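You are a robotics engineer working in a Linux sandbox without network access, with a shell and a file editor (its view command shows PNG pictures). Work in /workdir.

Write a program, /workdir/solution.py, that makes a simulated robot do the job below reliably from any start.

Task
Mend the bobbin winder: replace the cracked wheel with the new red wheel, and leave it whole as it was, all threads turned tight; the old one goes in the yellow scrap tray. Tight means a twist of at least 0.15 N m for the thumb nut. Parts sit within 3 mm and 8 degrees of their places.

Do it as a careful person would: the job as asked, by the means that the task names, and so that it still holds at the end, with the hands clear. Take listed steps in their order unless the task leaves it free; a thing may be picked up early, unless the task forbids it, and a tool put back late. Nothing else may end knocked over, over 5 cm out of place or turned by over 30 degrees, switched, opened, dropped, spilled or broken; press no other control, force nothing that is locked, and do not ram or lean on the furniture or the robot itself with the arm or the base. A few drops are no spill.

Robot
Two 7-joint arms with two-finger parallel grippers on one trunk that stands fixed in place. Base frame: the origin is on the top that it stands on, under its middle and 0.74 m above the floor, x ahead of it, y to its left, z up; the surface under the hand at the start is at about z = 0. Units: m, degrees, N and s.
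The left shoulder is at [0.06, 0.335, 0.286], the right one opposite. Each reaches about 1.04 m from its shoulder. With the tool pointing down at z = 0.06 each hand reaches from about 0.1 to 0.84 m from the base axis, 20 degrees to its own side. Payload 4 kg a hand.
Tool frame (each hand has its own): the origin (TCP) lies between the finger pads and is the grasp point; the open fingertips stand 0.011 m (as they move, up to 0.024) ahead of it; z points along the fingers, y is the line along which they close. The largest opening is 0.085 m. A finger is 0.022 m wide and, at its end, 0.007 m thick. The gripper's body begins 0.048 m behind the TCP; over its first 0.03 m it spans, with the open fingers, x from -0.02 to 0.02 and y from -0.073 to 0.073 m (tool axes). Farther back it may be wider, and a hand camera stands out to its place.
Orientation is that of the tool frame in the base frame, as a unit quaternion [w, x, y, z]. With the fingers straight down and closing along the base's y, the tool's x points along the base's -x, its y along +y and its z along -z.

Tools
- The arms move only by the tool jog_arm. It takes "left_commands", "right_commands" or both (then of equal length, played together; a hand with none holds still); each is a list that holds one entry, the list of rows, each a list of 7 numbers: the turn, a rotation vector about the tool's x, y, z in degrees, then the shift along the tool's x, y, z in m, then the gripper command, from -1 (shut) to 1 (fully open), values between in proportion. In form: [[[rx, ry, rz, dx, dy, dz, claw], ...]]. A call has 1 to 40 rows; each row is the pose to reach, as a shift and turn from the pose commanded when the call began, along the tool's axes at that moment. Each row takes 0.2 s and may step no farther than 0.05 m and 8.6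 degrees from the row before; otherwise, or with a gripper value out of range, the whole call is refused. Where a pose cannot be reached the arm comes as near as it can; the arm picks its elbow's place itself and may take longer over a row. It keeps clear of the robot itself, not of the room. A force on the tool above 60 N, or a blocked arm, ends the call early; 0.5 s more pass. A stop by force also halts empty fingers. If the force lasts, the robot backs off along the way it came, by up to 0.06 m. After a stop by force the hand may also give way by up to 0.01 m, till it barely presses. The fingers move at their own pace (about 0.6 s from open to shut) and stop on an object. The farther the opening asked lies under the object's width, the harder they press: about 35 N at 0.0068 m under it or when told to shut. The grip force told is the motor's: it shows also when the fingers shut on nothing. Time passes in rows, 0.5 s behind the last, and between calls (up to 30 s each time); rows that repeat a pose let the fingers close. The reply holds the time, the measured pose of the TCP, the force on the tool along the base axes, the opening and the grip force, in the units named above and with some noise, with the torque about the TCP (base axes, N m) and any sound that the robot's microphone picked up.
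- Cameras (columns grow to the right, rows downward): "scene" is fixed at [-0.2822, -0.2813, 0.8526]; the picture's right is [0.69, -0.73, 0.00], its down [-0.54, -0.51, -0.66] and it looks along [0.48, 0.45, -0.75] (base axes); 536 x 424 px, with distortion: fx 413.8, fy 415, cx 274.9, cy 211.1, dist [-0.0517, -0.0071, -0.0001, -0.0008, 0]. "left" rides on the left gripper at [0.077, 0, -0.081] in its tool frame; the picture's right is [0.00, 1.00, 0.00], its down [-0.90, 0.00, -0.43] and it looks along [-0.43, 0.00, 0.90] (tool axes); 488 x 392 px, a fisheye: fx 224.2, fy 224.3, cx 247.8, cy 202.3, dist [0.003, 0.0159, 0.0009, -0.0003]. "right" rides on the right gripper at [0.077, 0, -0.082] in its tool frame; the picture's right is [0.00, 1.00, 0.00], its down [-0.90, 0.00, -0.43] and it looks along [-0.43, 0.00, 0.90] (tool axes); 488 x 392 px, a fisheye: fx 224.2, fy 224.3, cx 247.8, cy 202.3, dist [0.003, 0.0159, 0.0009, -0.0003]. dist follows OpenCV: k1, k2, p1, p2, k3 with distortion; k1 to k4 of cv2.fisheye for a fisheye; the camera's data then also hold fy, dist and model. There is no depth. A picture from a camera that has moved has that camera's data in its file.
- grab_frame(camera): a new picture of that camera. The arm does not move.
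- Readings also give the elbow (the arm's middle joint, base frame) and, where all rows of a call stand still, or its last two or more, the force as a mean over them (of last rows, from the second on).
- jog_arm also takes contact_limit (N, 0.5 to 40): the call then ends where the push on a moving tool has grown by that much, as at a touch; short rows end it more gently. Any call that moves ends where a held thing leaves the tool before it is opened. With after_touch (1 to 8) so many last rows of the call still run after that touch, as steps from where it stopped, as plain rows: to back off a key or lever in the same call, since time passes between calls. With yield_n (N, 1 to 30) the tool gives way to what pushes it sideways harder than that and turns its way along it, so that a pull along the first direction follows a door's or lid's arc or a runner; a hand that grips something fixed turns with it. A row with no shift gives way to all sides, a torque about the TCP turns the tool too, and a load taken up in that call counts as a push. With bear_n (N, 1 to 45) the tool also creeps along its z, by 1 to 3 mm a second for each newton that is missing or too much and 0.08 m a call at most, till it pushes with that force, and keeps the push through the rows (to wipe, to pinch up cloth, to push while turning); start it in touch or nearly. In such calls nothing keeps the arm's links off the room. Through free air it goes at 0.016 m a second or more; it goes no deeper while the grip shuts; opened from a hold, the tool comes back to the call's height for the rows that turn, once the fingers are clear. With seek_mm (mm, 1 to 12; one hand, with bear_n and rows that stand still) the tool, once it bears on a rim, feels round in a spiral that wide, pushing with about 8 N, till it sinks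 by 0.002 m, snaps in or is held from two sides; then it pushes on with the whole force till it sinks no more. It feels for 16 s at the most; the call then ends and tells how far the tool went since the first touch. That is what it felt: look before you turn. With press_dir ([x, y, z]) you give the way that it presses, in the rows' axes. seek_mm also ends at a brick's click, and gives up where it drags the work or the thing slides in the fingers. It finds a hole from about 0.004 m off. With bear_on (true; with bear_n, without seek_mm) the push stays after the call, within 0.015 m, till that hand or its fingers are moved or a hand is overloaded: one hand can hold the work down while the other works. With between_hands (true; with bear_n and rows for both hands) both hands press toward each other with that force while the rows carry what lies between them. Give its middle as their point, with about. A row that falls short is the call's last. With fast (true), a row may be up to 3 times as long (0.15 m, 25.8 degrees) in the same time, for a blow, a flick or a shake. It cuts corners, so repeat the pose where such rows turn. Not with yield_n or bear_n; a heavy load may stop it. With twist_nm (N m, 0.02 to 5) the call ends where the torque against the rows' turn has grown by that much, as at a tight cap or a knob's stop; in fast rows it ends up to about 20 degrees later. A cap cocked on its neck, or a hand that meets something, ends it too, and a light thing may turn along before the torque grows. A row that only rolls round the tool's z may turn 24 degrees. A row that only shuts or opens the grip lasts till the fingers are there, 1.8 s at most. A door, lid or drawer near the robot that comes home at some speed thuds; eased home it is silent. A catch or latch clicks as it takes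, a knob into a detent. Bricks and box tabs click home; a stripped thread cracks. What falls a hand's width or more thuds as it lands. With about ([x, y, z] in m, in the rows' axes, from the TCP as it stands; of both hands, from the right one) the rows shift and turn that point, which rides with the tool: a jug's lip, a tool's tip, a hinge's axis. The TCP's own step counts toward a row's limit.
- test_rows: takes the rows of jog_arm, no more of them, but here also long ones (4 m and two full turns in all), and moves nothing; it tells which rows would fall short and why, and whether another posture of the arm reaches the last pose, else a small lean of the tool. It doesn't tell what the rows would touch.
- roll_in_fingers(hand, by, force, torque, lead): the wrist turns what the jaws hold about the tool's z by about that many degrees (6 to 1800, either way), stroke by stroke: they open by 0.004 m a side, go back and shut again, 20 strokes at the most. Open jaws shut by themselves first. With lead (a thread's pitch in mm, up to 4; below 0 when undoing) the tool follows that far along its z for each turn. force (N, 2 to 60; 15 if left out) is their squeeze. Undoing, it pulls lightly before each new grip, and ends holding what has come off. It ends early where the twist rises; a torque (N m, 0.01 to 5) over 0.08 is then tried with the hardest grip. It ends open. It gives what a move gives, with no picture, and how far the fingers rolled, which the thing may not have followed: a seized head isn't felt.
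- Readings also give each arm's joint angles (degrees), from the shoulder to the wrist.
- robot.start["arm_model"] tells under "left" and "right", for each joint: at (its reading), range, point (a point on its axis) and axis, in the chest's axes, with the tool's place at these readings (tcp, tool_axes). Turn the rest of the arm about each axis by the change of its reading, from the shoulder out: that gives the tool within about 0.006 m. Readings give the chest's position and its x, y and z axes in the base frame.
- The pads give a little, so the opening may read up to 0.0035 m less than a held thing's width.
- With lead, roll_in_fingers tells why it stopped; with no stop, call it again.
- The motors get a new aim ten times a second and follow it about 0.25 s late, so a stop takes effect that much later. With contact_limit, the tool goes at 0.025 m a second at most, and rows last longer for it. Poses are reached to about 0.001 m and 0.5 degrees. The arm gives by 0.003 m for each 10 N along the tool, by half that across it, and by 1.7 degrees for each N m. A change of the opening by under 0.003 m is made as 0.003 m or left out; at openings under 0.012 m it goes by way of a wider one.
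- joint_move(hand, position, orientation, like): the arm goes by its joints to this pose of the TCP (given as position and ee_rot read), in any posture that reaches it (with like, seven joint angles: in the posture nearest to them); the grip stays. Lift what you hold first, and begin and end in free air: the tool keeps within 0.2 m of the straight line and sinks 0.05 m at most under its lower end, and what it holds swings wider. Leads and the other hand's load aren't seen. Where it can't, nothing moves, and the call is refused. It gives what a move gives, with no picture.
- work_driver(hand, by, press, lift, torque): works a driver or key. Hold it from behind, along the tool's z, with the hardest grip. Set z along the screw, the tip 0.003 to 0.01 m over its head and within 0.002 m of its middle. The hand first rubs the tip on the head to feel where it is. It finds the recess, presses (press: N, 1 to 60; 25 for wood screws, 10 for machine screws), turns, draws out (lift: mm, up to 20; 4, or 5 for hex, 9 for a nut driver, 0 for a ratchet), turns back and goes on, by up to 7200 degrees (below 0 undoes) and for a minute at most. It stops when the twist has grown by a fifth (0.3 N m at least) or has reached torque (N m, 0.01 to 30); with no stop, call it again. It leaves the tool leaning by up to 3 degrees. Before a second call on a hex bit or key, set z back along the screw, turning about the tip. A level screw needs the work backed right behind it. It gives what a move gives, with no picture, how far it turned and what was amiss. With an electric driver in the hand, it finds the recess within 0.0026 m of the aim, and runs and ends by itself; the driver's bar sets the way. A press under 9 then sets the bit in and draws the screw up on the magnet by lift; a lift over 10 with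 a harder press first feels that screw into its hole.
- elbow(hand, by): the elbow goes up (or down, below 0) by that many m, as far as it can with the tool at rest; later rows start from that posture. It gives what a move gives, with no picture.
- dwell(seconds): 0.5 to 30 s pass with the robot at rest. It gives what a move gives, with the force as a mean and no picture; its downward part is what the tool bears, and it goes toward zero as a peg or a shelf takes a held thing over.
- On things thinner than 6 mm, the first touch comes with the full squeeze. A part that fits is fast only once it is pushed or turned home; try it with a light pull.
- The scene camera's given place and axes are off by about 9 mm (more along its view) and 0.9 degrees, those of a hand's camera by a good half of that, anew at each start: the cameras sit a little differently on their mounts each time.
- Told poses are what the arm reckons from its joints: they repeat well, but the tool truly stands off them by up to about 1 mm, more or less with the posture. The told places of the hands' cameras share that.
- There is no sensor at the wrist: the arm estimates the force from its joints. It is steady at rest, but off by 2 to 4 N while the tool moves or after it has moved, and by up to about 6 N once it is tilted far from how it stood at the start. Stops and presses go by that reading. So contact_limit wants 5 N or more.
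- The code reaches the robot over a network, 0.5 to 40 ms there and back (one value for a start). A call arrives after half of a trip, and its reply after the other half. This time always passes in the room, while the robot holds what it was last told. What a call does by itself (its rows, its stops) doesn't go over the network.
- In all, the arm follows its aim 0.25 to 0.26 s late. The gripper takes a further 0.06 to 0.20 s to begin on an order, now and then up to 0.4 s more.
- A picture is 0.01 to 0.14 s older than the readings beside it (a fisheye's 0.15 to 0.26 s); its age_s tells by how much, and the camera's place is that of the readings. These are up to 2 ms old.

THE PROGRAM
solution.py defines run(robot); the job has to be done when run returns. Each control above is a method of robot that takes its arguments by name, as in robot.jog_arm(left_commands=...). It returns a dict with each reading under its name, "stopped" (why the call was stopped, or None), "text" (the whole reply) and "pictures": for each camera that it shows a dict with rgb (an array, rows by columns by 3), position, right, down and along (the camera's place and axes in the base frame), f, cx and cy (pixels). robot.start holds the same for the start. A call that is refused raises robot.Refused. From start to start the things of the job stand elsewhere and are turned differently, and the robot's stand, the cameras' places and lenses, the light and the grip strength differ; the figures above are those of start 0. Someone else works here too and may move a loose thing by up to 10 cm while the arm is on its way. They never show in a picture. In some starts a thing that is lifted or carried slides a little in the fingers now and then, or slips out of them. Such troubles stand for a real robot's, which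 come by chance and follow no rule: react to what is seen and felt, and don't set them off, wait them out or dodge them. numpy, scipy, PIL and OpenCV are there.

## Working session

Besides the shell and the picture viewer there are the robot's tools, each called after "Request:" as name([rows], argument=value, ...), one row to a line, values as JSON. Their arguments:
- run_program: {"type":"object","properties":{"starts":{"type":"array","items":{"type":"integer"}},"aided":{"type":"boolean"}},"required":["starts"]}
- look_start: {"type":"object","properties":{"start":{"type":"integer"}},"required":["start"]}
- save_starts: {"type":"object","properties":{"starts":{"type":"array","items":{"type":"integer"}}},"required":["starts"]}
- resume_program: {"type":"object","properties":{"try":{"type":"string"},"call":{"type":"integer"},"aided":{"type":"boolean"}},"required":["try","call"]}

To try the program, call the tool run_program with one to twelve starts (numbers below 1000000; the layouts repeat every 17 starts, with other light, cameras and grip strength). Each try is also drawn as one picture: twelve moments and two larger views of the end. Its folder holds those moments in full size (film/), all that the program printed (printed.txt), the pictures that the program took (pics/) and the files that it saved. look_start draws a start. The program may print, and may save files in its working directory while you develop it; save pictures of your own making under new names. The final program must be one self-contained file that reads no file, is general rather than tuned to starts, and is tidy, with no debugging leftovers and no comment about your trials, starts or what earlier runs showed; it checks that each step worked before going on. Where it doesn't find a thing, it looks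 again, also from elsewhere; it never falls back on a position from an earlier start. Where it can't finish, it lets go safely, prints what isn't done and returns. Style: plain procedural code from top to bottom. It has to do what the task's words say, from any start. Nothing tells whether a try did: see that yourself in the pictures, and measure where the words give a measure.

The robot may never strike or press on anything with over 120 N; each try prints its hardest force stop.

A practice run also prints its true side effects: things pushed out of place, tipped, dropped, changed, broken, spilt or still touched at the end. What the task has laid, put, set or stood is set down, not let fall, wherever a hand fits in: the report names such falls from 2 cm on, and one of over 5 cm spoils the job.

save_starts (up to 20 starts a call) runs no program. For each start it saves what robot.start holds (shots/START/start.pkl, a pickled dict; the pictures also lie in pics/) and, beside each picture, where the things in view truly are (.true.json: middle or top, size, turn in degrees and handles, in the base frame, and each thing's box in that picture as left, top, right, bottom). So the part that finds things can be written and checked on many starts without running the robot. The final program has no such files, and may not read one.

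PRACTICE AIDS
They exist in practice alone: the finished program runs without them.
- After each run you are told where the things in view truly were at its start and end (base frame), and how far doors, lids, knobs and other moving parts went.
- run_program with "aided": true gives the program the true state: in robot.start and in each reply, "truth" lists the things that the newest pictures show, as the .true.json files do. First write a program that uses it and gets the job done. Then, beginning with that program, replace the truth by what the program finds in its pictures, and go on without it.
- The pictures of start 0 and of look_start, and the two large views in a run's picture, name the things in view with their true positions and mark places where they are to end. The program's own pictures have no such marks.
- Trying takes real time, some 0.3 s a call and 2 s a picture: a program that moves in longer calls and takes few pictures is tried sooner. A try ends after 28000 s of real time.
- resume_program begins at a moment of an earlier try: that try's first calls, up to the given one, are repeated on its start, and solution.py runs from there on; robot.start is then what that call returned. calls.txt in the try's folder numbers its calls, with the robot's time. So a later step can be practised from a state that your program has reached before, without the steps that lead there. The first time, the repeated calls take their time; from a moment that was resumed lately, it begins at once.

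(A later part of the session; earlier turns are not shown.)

```bash
cd /workdir; ls; ls runs; ls runs/009_start0; cat lib0.py; cat body.py
```

```text
body.py
cam.py
lay.py
lib0.py
mont.py
pics
runs
shots
show.sh
solution.py
start0
v
002_start0
003_start0
004_start0
005_start0
006_start0
007_start0
008_start1
008_start10
008_start11
008_start14
008_start16
008_start3
008_start4
008_start6
009_start0
009_start2
009_start3
009_start8
calls.txt
film
film.png
log.txt
pics
printed.txt
solution.py
import numpy as np, cv2, pickle, time
from scipy.spatial.transform import Rotation as Rot, Slerp
def quat_R(q):
    return Rot.from_quat([q[1], q[2], q[3], q[0]]).as_matrix()
def R_quat(R):
    q = Rot.from_matrix(R).as_quat()
    return [float(q[3]), float(q[0]), float(q[1]), float(q[2])]
def down(yaw):
    a = np.radians(yaw)
    x = np.array([np.cos(a), np.sin(a), 0]); z = np.array([0, 0, -1.0])
    return np.column_stack([x, np.cross(z, x), z])
def wrap(a): return (a+180)%360-180
class S: pass
def init(robot,h):
    S.robot = robot; S.last = robot.start; S.h=h; S.t0=time.time()
    S.claw = -1.0 if robot.start[h+'_finger_force']>5 else cl(robot.start[h+'_gripper_width'])
    resync()
def meas():
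    return np.array(S.last[S.h + '_position']), quat_R(S.last[S.h + '_ee_rot'])
def yaw_of(R): return np.degrees(np.arctan2(R[1,0],R[0,0]))
def resync(): S.cmd=meas()
def j7(): return S.last[S.h+'_joint angles'][6]*(1 if S.h=='right' else -1)
def cl(w): return float(np.clip(2*w/0.085-1,-1,1))
def short(r):
    keep=[l for l in r['text'].split('\n') if not l.startswith(('left_' if S.h=='right' else 'right_','chest'))]
    keep=[l.replace(S.h+'_','') for l in keep if not any(k in l for k in ('elbow','joints allow','ee_rot'))]
    print('   >> '+' | '.join(keep),'yaw %.1f'%yaw_of(quat_R(r[S.h+'_ee_rot'])),'real %.0f'%(time.time()-S.t0))
def jog(rows,**kw):
    rows=[[float(x) for x in r] for r in rows]
    r = S.robot.jog_arm(**{S.h + '_commands': [rows]}, **kw); S.last=r
    p0,R0=S.cmd; S.claw=rows[-1][6]
    S.cmd=(p0+R0@np.array(rows[-1][3:6]),R0@Rot.from_rotvec(rows[-1][:3],degrees=True).as_matrix())
    if r['stopped'] or np.linalg.norm(S.cmd[0]-meas()[0])>0.006 or kw.get('bear_n') or kw.get('yield_n'): resync()
    return r
def go(p, yaw=None, w=None, step=0.04, astep=8.0, hold=0, v=False, **kw):
    p0,R0=S.cmd; p=np.array(p,float)
    c=S.claw if w is None else cl(w)
    y0=yaw_of(R0)
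    dy=0 if yaw is None else wrap(yaw-y0)
    if abs(j7()+dy)>180: dy-=360*np.sign(dy)
    n = max(1, int(np.ceil(max(np.linalg.norm(p-p0) / step, abs(dy) / astep))))
    rows=[[*Rot.from_matrix(R0.T@down(y0+dy*(i+1)/n)).as_rotvec(degrees=True),*(R0.T@(p-p0)*(i+1)/n),c] for i in list(range(n))+[n-1]*hold]
    r=jog(rows,**kw); m=meas(); h=S.h
    print('go', np.round(p, 4), 'err', np.round((m[0] - p) * 1000, 1), 'yaw %.1f'%yaw_of(m[1]), 'STOP' if r['stopped'] else '', 'F', r[h + '_wrist_force'], 'w', r[h + '_gripper_width'], 't', r['time_s'])
    if v or (r['stopped'] and 'changed by as much' not in r['stopped']) or 'sound' in r['text']: short(r)
    return r
def truth(r,names=None):
    for t in r.get('truth',[]):
        if names is None or any(n in t['name'] for n in names): print('    T',t['name'],t.get('centre'),t.get('yaw'),t.get('tilt'),t.get('foot_top_z'))
def pic(*names):
    r=S.robot.grab_frame(camera=S.h); truth(r,names); return r
def grip(w):
    r=jog([[0,0,0,0,0,0,cl(w)]]); h=S.h
    print('grip',w,r[h+'_gripper_width'],r[h+'_finger_force'],r[h+'_wrist_force'],r[h+'_position'],r['time_s'])
    return r
def put(xy,z,w,yaw=None):
    go([*xy,0.13],yaw); go([*xy,z+0.004]); go([*xy,z-0.004],step=0.001,contact_limit=5); grip(w); go([*xy,0.13])
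def roll(by,dz=0,w=None,astep=24,**kw):
    c=S.claw if w is None else cl(w)
    n=int(np.ceil(abs(by)/astep))
    return jog([[0,0,wrap(by*(i+1)/n),0,0,dz*(i+1)/n,c] for i in range(n)],**kw)
import builtins
LOG=open('log.txt','w')
def print(*a): builtins.print(*a,file=LOG,flush=True)
def use(h):
    S.h=h; S.claw=1.0; resync()
def d(y): return np.array([np.cos(np.radians(y)),np.sin(np.radians(y))])
def still(n=2): return [[0,0,0,0,0,0,S.claw]]*n
def trial(xy,ztop,zend,offs,name,yaw):
    for o in offs:
        print('--- trial',name,o)
        q=np.array(xy)+np.array(o[:2])/1000
        go([*q,ztop+0.004],yaw+(o[2] if len(o)>2 else 0))
        r=go([*q,zend-0.003],step=0.002,contact_limit=6)
        print('   depth left mm',round((meas()[0][2]-zend)*1000,1)); pic(name,'drive')
        if meas()[0][2]-zend>0.002:
            r=jog(still(),bear_n=6,seek_mm=2.5); short(r)
            print('   depth left mm',round((meas()[0][2]-zend)*1000,1)); pic(name,'drive')
        if meas()[0][2]-zend>0.002 and name=='crank':
            r=roll(-40,astep=3,bear_n=3); short(r)
            print('   depth left mm',round((meas()[0][2]-zend)*1000,1)); pic(name,'drive')
        if o is not offs[-1]:
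            go([*meas()[0][:2],ztop+0.004],step=0.005)
def strokes(xy,y0,n,sign,astep=24,**kw):
    # sign +1 tightens
    for i in range(n):
        grip(0.035); roll(wrap(yaw_of(meas()[1])-(y0+sign*75)),astep=astep)
        grip(0); r=roll(sign*150,sign*0.001*150/360,astep=astep,**kw); short(r)
        if r['stopped']: return True
def run(robot):
    init(robot,'right')
    T={t['name']:t for t in robot.start['truth']}
    c=np.array(T['winder cover']['centre'])[:2]; a=T['winder cover']['yaw']
    if a==-45: c=np.array([0.2304,-0.2517])
    work='right' if c[1]>0 else 'left'; idle='left' if work=='right' else 'right'; s=1 if work=='left' else -1
    use(idle); go([0.315,-0.585*s,0.40],-45*s,astep=8.5,v=True); pic()
    use(work); base=np.array([0.06,0.33*s]); rad=np.degrees(np.arctan2(*(c-base)[::-1]))
    p=meas()[0]; go([p[0],p[1],0.37])
    for k,rel in enumerate((-80*s,0,80*s)):
        go([0.27,c[1]*0.8,0.37],rad+rel,astep=8.5,hold=1,v=True); pic()
    y0=a if abs(wrap(a-rad))<90 else a+180
    go([*c,0.37],y0,astep=8.5); go([*c,0.13])
    at=lambda u:c+u*d(a)
    mode=int(abs(T['leaflet']['yaw']))%2
    print('mode',mode)
    if mode==0:
        go([*at(0.043),0.11],y0,0.034); go([*at(0.043),0.070]); grip(0); go([*at(0.043),0.10],step=0.01); pic('bobbin')
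        trial(at(0.043),0.083,0.070,[(2,0),(0,-1),(-0.7,0),(0,0)],'bobbin',y0)
        grip(0.034); go([*at(0.043),0.125]); pic('bobbin')
        yc=y0+90 if abs(wrap(y0+90-rad))<90 else y0-90
        go([*at(-0.029),0.125],yc,0.055); go([*at(-0.029),0.0695]); grip(0); go([*at(-0.029),0.10],step=0.01); pic('crank')
        trial(at(-0.029),0.0795,0.0695,[(0,0,0),(2,0,0),(0,1,0),(0,0,4),(0,0,8),(0,0,14),(0,0,22),(1,0,30)],'crank',yc)
        grip(0.055); go([*at(-0.029),0.125]); pic('crank','drive')
    else:
        n=at(0.09)
        go([*n,0.125],y0,0.036); go([*n,0.070])
        strokes(n,rad,6,-1,24); pic('nut'); strokes(n,rad,6,-1,16); pic('nut');strokes(n,rad,5,-1,12); pic('nut')
        z=meas()[0][2]; r=go([*n,z+0.02],step=0.003,contact_limit=8); pic('nut')
        if r['stopped']: return
        for o,seek in (((0,0),0),((1.2,0),0),((0,2.2),1),((1.0,1.0),1),((0,0),1)):
            print('--- nut',o,seek)
            q=n+np.array(o)/1000
            go([*q,z+0.006],rad+75); go([*q,z-0.005],step=0.001,contact_limit=5); pic('nut')
            if seek: short(jog(still(),bear_n=5,seek_mm=2.5)); pic('nut')
            short(roll(150,astep=12,bear_n=4)); pic('nut')
            r=go(meas()[0]+[0,0,0.004],step=0.001,contact_limit=6,v=True); pic('nut')
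            if o==(0,0) and seek: break
            short(roll(-200,-0.0005,astep=16)); r=go([*meas()[0][:2],z+0.006],step=0.001,contact_limit=6,v=True); pic('nut')
        for i in range(20):
            if strokes(n,rad,1,1,16,twist_nm=0.2): 
                pic('nut')
                if i>12: break
        pic('nut')
        for t in (0.15,0.25,0.35):
            r=robot.roll_in_fingers(hand=work,by=90,force=25,torque=t,lead=1.0); S.last=r; short(r); resync(); pic('nut')
        grip(0)
        for i in range(8): short(roll(-1.5)) 
        pic('nut')
```

```bash
cd /workdir; cut -c1-420 runs/009_start3/log.txt | head -150
```

```text
go [0.315 0.585 0.4  ] err [-0.4  0.2  0.5] yaw 45.0  F [0.9, -1.1, -0.5] w 0.085 t 3.8
   >> time_s: 3.8 | position: [0.3146, 0.5852, 0.4005] | wrist_force: [0.9, -1.1, -0.5] | wrist_torque: [0.2, 0.0, 0.0] | gripper_width: 0.085 | finger_force: 0.0 | joint angles: [-45.2, 6.2, 0.2, 82.7, -0.1, 91.0, 0.4] yaw 45.0 real 7
go [0.3719 0.0553 0.37  ] err [ 0.  -0.2  0.1] yaw 180.0  F [-1.1, -0.2, 0.0] w 0.085 t 4.7
go [0.27   0.1272 0.37  ] err [ 0.1  0.  -0.4] yaw 155.4  F [0.1, -1.1, -0.3] w 0.085 t 6.2
   >> time_s: 6.2 | position: [0.2701, 0.1272, 0.3696] | wrist_force: [0.1, -1.1, -0.3] | wrist_torque: [0.07, -0.08, 0.04] | gripper_width: 0.085 | finger_force: 0.0 | joint angles: [67.1, 26.8, 3.6, 60.0, -1.7, 93.4, 91.5] yaw 155.4 real 12
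go [0.27   0.1272 0.37  ] err [-0.8  0.2  0.2] yaw 75.6  F [0.4, -0.4, 1.1] w 0.085 t 8.9
   >> time_s: 8.9 | position: [0.2692, 0.1274, 0.3702] | wrist_force: [0.4, -0.4, 1.1] | wrist_torque: [0.05, -0.04, 0.11] | gripper_width: 0.085 | finger_force: 0.0 | joint angles: [77.2, 27.3, 21.9, 60.3, -9.6, 94.2, 17.4] yaw 75.6 real 20
go [0.27   0.1272 0.37  ] err [-0.2  0.3 -0.4] yaw -4.4  F [0.0, -1.0, 0.9] w 0.085 t 11.6
   >> time_s: 11.6 | position: [0.2698, 0.1275, 0.3696] | wrist_force: [0.0, -1.0, 0.9] | wrist_torque: [0.15, -0.09, 0.13] | gripper_width: 0.085 | finger_force: 0.1 | joint angles: [85.4, 28.8, 38.1, 61.2, -17.2, 95.1, -57.0] yaw -4.4 real 27
go [0.185 0.159 0.37 ] err [-0.5  0.  -0.1] yaw 90.0  F [0.0, -0.3, 0.8] w 0.085 t 14.6
go [0.185 0.159 0.13 ] err [ 0.1 -0.1  0.1] yaw 89.8  F [0.7, -0.2, 0.0] w 0.085 t 16.3
mode 0
go [0.185 0.116 0.11 ] err [-0.1 -0.2 -0.2] yaw 89.9  F [0.1, -0.2, 0.7] w 0.0343 t 17.7
go [0.185 0.116 0.07 ] err [ 0.3  0.1 -0.2] yaw 89.8  F [-1.3, -0.9, 0.1] w 0.0343 t 18.4
grip 0 0.0195 26.1 [-0.4, -0.2, -0.3] [0.1851, 0.1158, 0.0697] 19.5
go [0.185 0.116 0.1  ] err [ 0.1  0.2 -0.1] yaw 89.8  F [-0.4, -1.1, -1.3] w 0.0195 t 20.8
    T orange bobbin [0.186, 0.117, 0.08] -90.0 2 [0.074, 0.086]
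--- trial bobbin (2, 0)
go [0.187 0.116 0.087] err [-0.5  0.  -0.6] yaw 89.8  F [0.6, -1.3, 1.1] w 0.0195 t 21.6
go [0.187 0.116 0.067] err [ 0.4  0.6 15.6] yaw 89.8 STOP F [0.2, -0.2, -0.2] w 0.0191 t 23.1
   depth left mm 12.6
    T drive wheel [0.185, 0.188, 0.034] -90.0 0 [0.014, 0.054]
    T orange bobbin [0.188, 0.117, 0.063] -90.0 1 [0.057, 0.069]
   >> time_s: 30.4 | position: [0.1846, 0.1154, 0.0695] | wrist_force: [-0.9, -1.2, 1.0] | mean force: [0.32, -0.34, 5.24] | wrist_torque: [0.13, -0.23, 0.09] | gripper_width: 0.0191 | finger_force: 25.7 | joint angles: [82.3, 38.0, 12.1, 102.1, -11.3, 40.9, 25.6] | the right tool went since the first touch: [-0.0029, -0.0013, -0.013] | stopped in row 2 (right hand): it sank and bears again, or is held from two sides
   depth left mm -0.5
    T drive wheel [0.185, 0.188, 0.034] -90.0 0 [0.014, 0.054]
    T orange bobbin [0.185, 0.116, 0.05] -90.0 1 [0.044, 0.056]
go [0.1846 0.1154 0.087 ] err [ 0.2  0.3 -0.3] yaw 89.8  F [0.7, -0.4, 0.2] w 0.0191 t 31.7
--- trial bobbin (0, -1)
go [0.185 0.115 0.087] err [-0.3  0.6 -0.5] yaw 89.8  F [0.8, -0.4, 0.1] w 0.0191 t 32.4
go [0.185 0.115 0.067] err [-0.5  0.4  2.4] yaw 89.9  F [0.0, -0.3, 4.8] w 0.0191 t 35.1
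   depth left mm -0.6
    T drive wheel [0.185, 0.188, 0.034] -90.0 0 [0.014, 0.054]
    T orange bobbin [0.185, 0.116, 0.05] -90.0 1 [0.044, 0.056]
go [0.1845 0.1154 0.087 ] err [ 0.3 -0.1  0.1] yaw 89.9  F [-0.4, 1.0, -0.2] w 0.0191 t 36.6
--- trial bobbin (-0.7, 0)
go [0.1843 0.116  0.087 ] err [-0.4  0.  -0.2] yaw 89.9  F [-0.4, 0.3, -0.2] w 0.0191 t 37.4
go [0.1843 0.116  0.067 ] err [-0.4  0.1  2.2] yaw 89.9 STOP F [0.1, -1.1, 2.0] w 0.0191 t 40.3
   depth left mm -0.8
    T drive wheel [0.185, 0.188, 0.034] -90.0 0 [0.014, 0.054]
    T orange bobbin [0.184, 0.117, 0.05] -90.0 1 [0.044, 0.056]
go [0.1839 0.1161 0.087 ] err [0.3 0.2 0.5] yaw 89.9  F [0.8, 0.1, 0.0] w 0.0191 t 41.6
--- trial bobbin (0, 0)
go [0.185 0.116 0.087] err [ 0.2 -0.7  0.1] yaw 89.8  F [0.4, 0.5, 0.9] w 0.0191 t 42.3
go [0.185 0.116 0.067] err [0.1 0.2 2.4] yaw 89.8  F [-0.9, -0.5, 5.7] w 0.0191 t 45.1
   depth left mm -0.6
    T drive wheel [0.185, 0.188, 0.034] -90.0 0 [0.014, 0.054]
    T orange bobbin [0.185, 0.117, 0.05] -90.0 1 [0.044, 0.056]
grip 0.034 0.0335 0.1 [-0.7, 0.3, 0.7] [0.1851, 0.116, 0.0693] 46.4
go [0.185 0.116 0.125] err [ 0.2 -0.5  0.9] yaw 89.8  F [0.1, -1.7, -0.4] w 0.0335 t 47.3
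    T orange bobbin [0.185, 0.117, 0.05] -90.0 0 [0.044, 0.055]
go [0.185 0.188 0.125] err [-0.2  0.1  0.3] yaw -0.2  F [0.9, -0.8, -0.1] w 0.055 t 50.2
go [0.185  0.188  0.0695] err [ 0.1 -0.1  0.6] yaw 0.0  F [1.0, -1.0, 0.6] w 0.055 t 51.2
grip 0 0.0406 25.5 [0.3, -0.4, 0.4] [0.1851, 0.1877, 0.0699] 52.3
go [0.185 0.188 0.1  ] err [ 0.5 -0.5  0.9] yaw 0.0  F [-0.6, -0.5, 0.0] w 0.0406 t 53.6
    T crank wheel [0.185, 0.188, 0.091] -90.0 1 [0.075, 0.107]
--- trial crank (0, 0, 0)
go [0.185  0.188  0.0835] err [0.  0.2 0.6] yaw 0.0  F [0.4, 0.3, 0.9] w 0.0406 t 54.3
go [0.185  0.188  0.0665] err [ 0.4 -0.3  3.2] yaw -0.1 STOP F [-0.4, 0.0, 0.4] w 0.0406 t 57.0
   depth left mm 0.2
    T drive wheel [0.185, 0.188, 0.034] -90.0 0 [0.014, 0.054]
    T crank wheel [0.185, 0.188, 0.06] -90.0 1 [0.044, 0.076]
go [0.1854 0.1877 0.0835] err [-0.4  1.1  0. ] yaw 0.0  F [0.2, 0.4, 0.0] w 0.0406 t 58.1
--- trial crank (2, 0, 0)
go [0.187  0.188  0.0835] err [-0.9 -0.3 -0.3] yaw 0.0  F [0.1, 0.2, -0.5] w 0.0406 t 59.0
go [0.187  0.188  0.0665] err [ 0.   0.2 13.2] yaw 0.0 STOP F [0.0, -0.4, 1.6] w 0.0406 t 60.5
   depth left mm 10.2
    T drive wheel [0.185, 0.188, 0.034] -90.0 0 [0.014, 0.054]
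    T crank wheel [0.187, 0.189, 0.07] -90.0 1 [0.054, 0.086]
   >> time_s: 67.2 | position: [0.184, 0.1875, 0.0697] | wrist_force: [-0.6, -0.9, 1.6] | mean force: [0.41, -0.97, 5.55] | wrist_torque: [0.0, -0.27, 0.05] | gripper_width: 0.0406 | finger_force: 25.5 | joint angles: [95.1, 47.5, 32.0, 87.2, -28.2, 53.7, -54.6] | the right tool went since the first touch: [-0.0031, -0.001, -0.0099] | stopped in row 2 (right hand): it sank and bears again, or is held from two sides; 
   depth left mm 0.2
    T drive wheel [0.185, 0.188, 0.034] -90.0 1 [0.014, 0.054]
    T crank wheel [0.184, 0.188, 0.06] -90.0 1 [0.044, 0.076]
go [0.184  0.1875 0.0835] err [ 0.1 -0.3  0.2] yaw 0.0  F [0.6, 0.5, -0.2] w 0.0406 t 68.4
--- trial crank (0, 1, 0)
go [0.185  0.189  0.0835] err [ 0.5  0.3 -0.1] yaw -0.1  F [-0.3, 0.0, 0.2] w 0.0406 t 69.1
go [0.185  0.189  0.0665] err [ 0.3  0.4 13.2] yaw -0.1 STOP F [0.4, 0.6, 0.8] w 0.0406 t 70.8
   depth left mm 10.2
    T drive wheel [0.185, 0.188, 0.034] -90.0 0 [0.014, 0.054]
    T crank wheel [0.185, 0.19, 0.07] -90.0 1 [0.054, 0.086]
   >> time_s: 76.4 | position: [0.1864, 0.1866, 0.0698] | wrist_force: [-0.1, 0.3, 1.5] | mean force: [-0.95, -0.48, 5.3] | wrist_torque: [-0.02, 0.09, 0.12] | gripper_width: 0.0406 | finger_force: 25.7 | joint angles: [93.4, 46.9, 30.5, 87.7, -28.6, 53.1, -53.4] | the right tool went since the first touch: [0.001, -0.003, -0.0099] | stopped in row 2 (right hand): it sank and bears again, or is held from two sides; t
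   depth left mm 0.3
    T drive wheel [0.185, 0.188, 0.034] -90.0 1 [0.013, 0.055]
    T crank wheel [0.186, 0.187, 0.06] -90.0 1 [0.044, 0.077]
go [0.1864 0.1866 0.0835] err [0.1 0.3 0.6] yaw -0.1  F [0.0, 0.0, -0.6] w 0.0406 t 77.6
--- trial crank (0, 0, 4)
go [0.185  0.188  0.0835] err [ 0.6  0.7 -0.2] yaw 4.1  F [0.7, -0.2, 0.0] w 0.0406 t 78.3
go [0.185  0.188  0.0665] err [-0.1 -0.5  3.2] yaw 4.0 STOP F [0.1, -0.6, 0.6] w 0.0406 t 80.8
   depth left mm 0.2
    T drive wheel [0.185, 0.188, 0.034] -90.0 0 [0.014, 0.054]
    T crank wheel [0.185, 0.188, 0.06] -86.0 1 [0.044, 0.076]
go [0.1849 0.1875 0.0835] err [0.4 0.9 0.4] yaw 4.0  F [0.0, 0.9, -0.4] w 0.0406 t 82.0
--- trial crank (0, 0, 8)
go [0.185  0.188  0.0835] err [0.5 1.1 0. ] yaw 8.1  F [0.6, -0.5, -0.8] w 0.0406 t 82.7
go [0.185  0.188  0.0665] err [ 0.4  0.6 11.4] yaw 8.1 STOP F [0.3, -0.9, 0.5] w 0.0406 t 84.2
   depth left mm 8.4
    T drive wheel [0.185, 0.189, 0.034] -90.0 1 [0.013, 0.055]
    T crank wheel [0.185, 0.189, 0.068] -82.0 1 [0.052, 0.084]
   >> time_s: 93.8 | position: [0.1855, 0.1853, 0.0698] | wrist_force: [-0.8, 0.9, 0.6] | mean force: [-0.07, -1.41, 5.06] | wrist_torque: [-0.11, 0.03, 0.11] | gripper_width: 0.0406 | finger_force: 26.0 | joint angles: [91.7, 45.4, 27.0, 89.7, -26.3, 49.7, -47.4] | the right tool went since the first touch: [0.0005, -0.0025, 0.0001] | stopped in row 2 (right hand): it sank and bears again, or is held from two sides;
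   depth left mm 0.3
    T drive wheel [0.185, 0.187, 0.034] -88.0 2 [0.013, 0.055]
    T crank wheel [0.185, 0.186, 0.06] -83.0 2 [0.043, 0.077]
go [0.1855 0.1853 0.0835] err [0.4 0.3 0.3] yaw 7.5  F [0.1, -0.8, -0.6] w 0.0406 t 94.9
--- trial crank (0, 0, 14)
go [0.185  0.188  0.0835] err [ 0.3  0.2 -0.1] yaw 14.3  F [0.1, -0.1, -0.1] w 0.0406 t 95.6
go [0.185  0.188  0.0665] err [-0.3 -0.4  3.1] yaw 14.1 STOP F [-0.2, -0.2, 1.6] w 0.0406 t 98.1
   depth left mm 0.1
    T drive wheel [0.185, 0.188, 0.034] -86.0 0 [0.014, 0.054]
    T crank wheel [0.185, 0.188, 0.06] -76.0 1 [0.044, 0.076]
go [0.1847 0.1876 0.0835] err [0.6 0.6 0.2] yaw 14.3  F [-0.3, -0.3, -0.1] w 0.0406 t 99.2
--- trial crank (0, 0, 22)
go [0.185  0.188  0.0835] err [0.4 0.7 0.4] yaw 21.9  F [0.3, -1.1, -0.2] w 0.0406 t 100.0
go [0.185  0.188  0.0665] err [ 0.2  0.1 11.9] yaw 21.8 STOP F [0.3, -0.9, 1.3] w 0.0406 t 101.6
   depth left mm 8.9
    T drive wheel [0.185, 0.188, 0.034] -86.0 1 [0.013, 0.055]
    T crank wheel [0.185, 0.189, 0.069] -68.0 0 [0.052, 0.085]
   >> time_s: 109.5 | position: [0.1838, 0.1871, 0.0698] | wrist_force: [0.3, -0.6, 1.3] | mean force: [0.22, -1.42, 5.17] | wrist_torque: [0.01, 0.03, 0.11] | gripper_width: 0.0406 | finger_force: 25.8 | joint angles: [91.2, 45.5, 23.7, 88.0, -20.2, 50.1, -39.4] | the right tool went since the first touch: [-0.0018, -0.001, -0.0085] | stopped in row 2 (right hand): it sank and bears again, or is held from two sides;
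   depth left mm 0.3
    T drive wheel [0.184, 0.188, 0.034] -76.0 1 [0.014, 0.055]
    T crank wheel [0.184, 0.188, 0.06] -69.0 2 [0.043, 0.077]
go [0.1838 0.1871 0.0835] err [-0.2 -0.3  0.1] yaw 21.6  F [0.2, -0.5, 0.4] w 0.0406 t 110.7
--- trial crank (1, 0, 30)
go [0.186  0.188  0.0835] err [-0.2  0.   0.5] yaw 29.9  F [-0.6, -0.4, 0.0] w 0.0406 t 111.6
go [0.186  0.188  0.0665] err [-0.5  0.2 11.9] yaw 29.9 STOP F [-0.2, -0.8, 1.5] w 0.0406 t 113.2
   depth left mm 8.9
    T drive wheel [0.185, 0.189, 0.034] -76.0 2 [0.013, 0.055]
    T crank wheel [0.186, 0.189, 0.069] -60.0 1 [0.052, 0.085]
   >> time_s: 121.7 | position: [0.1849, 0.1875, 0.0697] | wrist_force: [0.3, -0.8, 1.2] | mean force: [-0.83, -2.52, 5.84] | wrist_torque: [0.03, -0.08, 0.14] | gripper_width: 0.0406 | finger_force: 25.5 | joint angles: [88.2, 45.3, 20.1, 87.4, -18.3, 50.3, -32.1] | the right tool went since the first touch: [-0.0007, -0.0007, -0.0085] | stopped in row 2 (right hand): it sank and bears again, or is held from two sid
   depth left mm 0.2
    T drive wheel [0.185, 0.188, 0.034] -70.0 0 [0.014, 0.054]
    T crank wheel [0.185, 0.188, 0.06] -60.0 1 [0.044, 0.076]
grip 0.055 0.0558 0.0 [0.2, -0.8, 0.7] [0.1848, 0.1875, 0.0695] 122.6
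go [0.185 0.188 0.125] err [ 0.  -0.6 -0.4] yaw 29.8  F [0.9, -1.2, 0.5] w 0.0558 t 123.5
    T drive wheel [0.185, 0.188, 0.034] -70.0 0 [0.014, 0.054]
    T crank wheel [0.185, 0.188, 0.06] -60.0 0 [0.044, 0.076]
```

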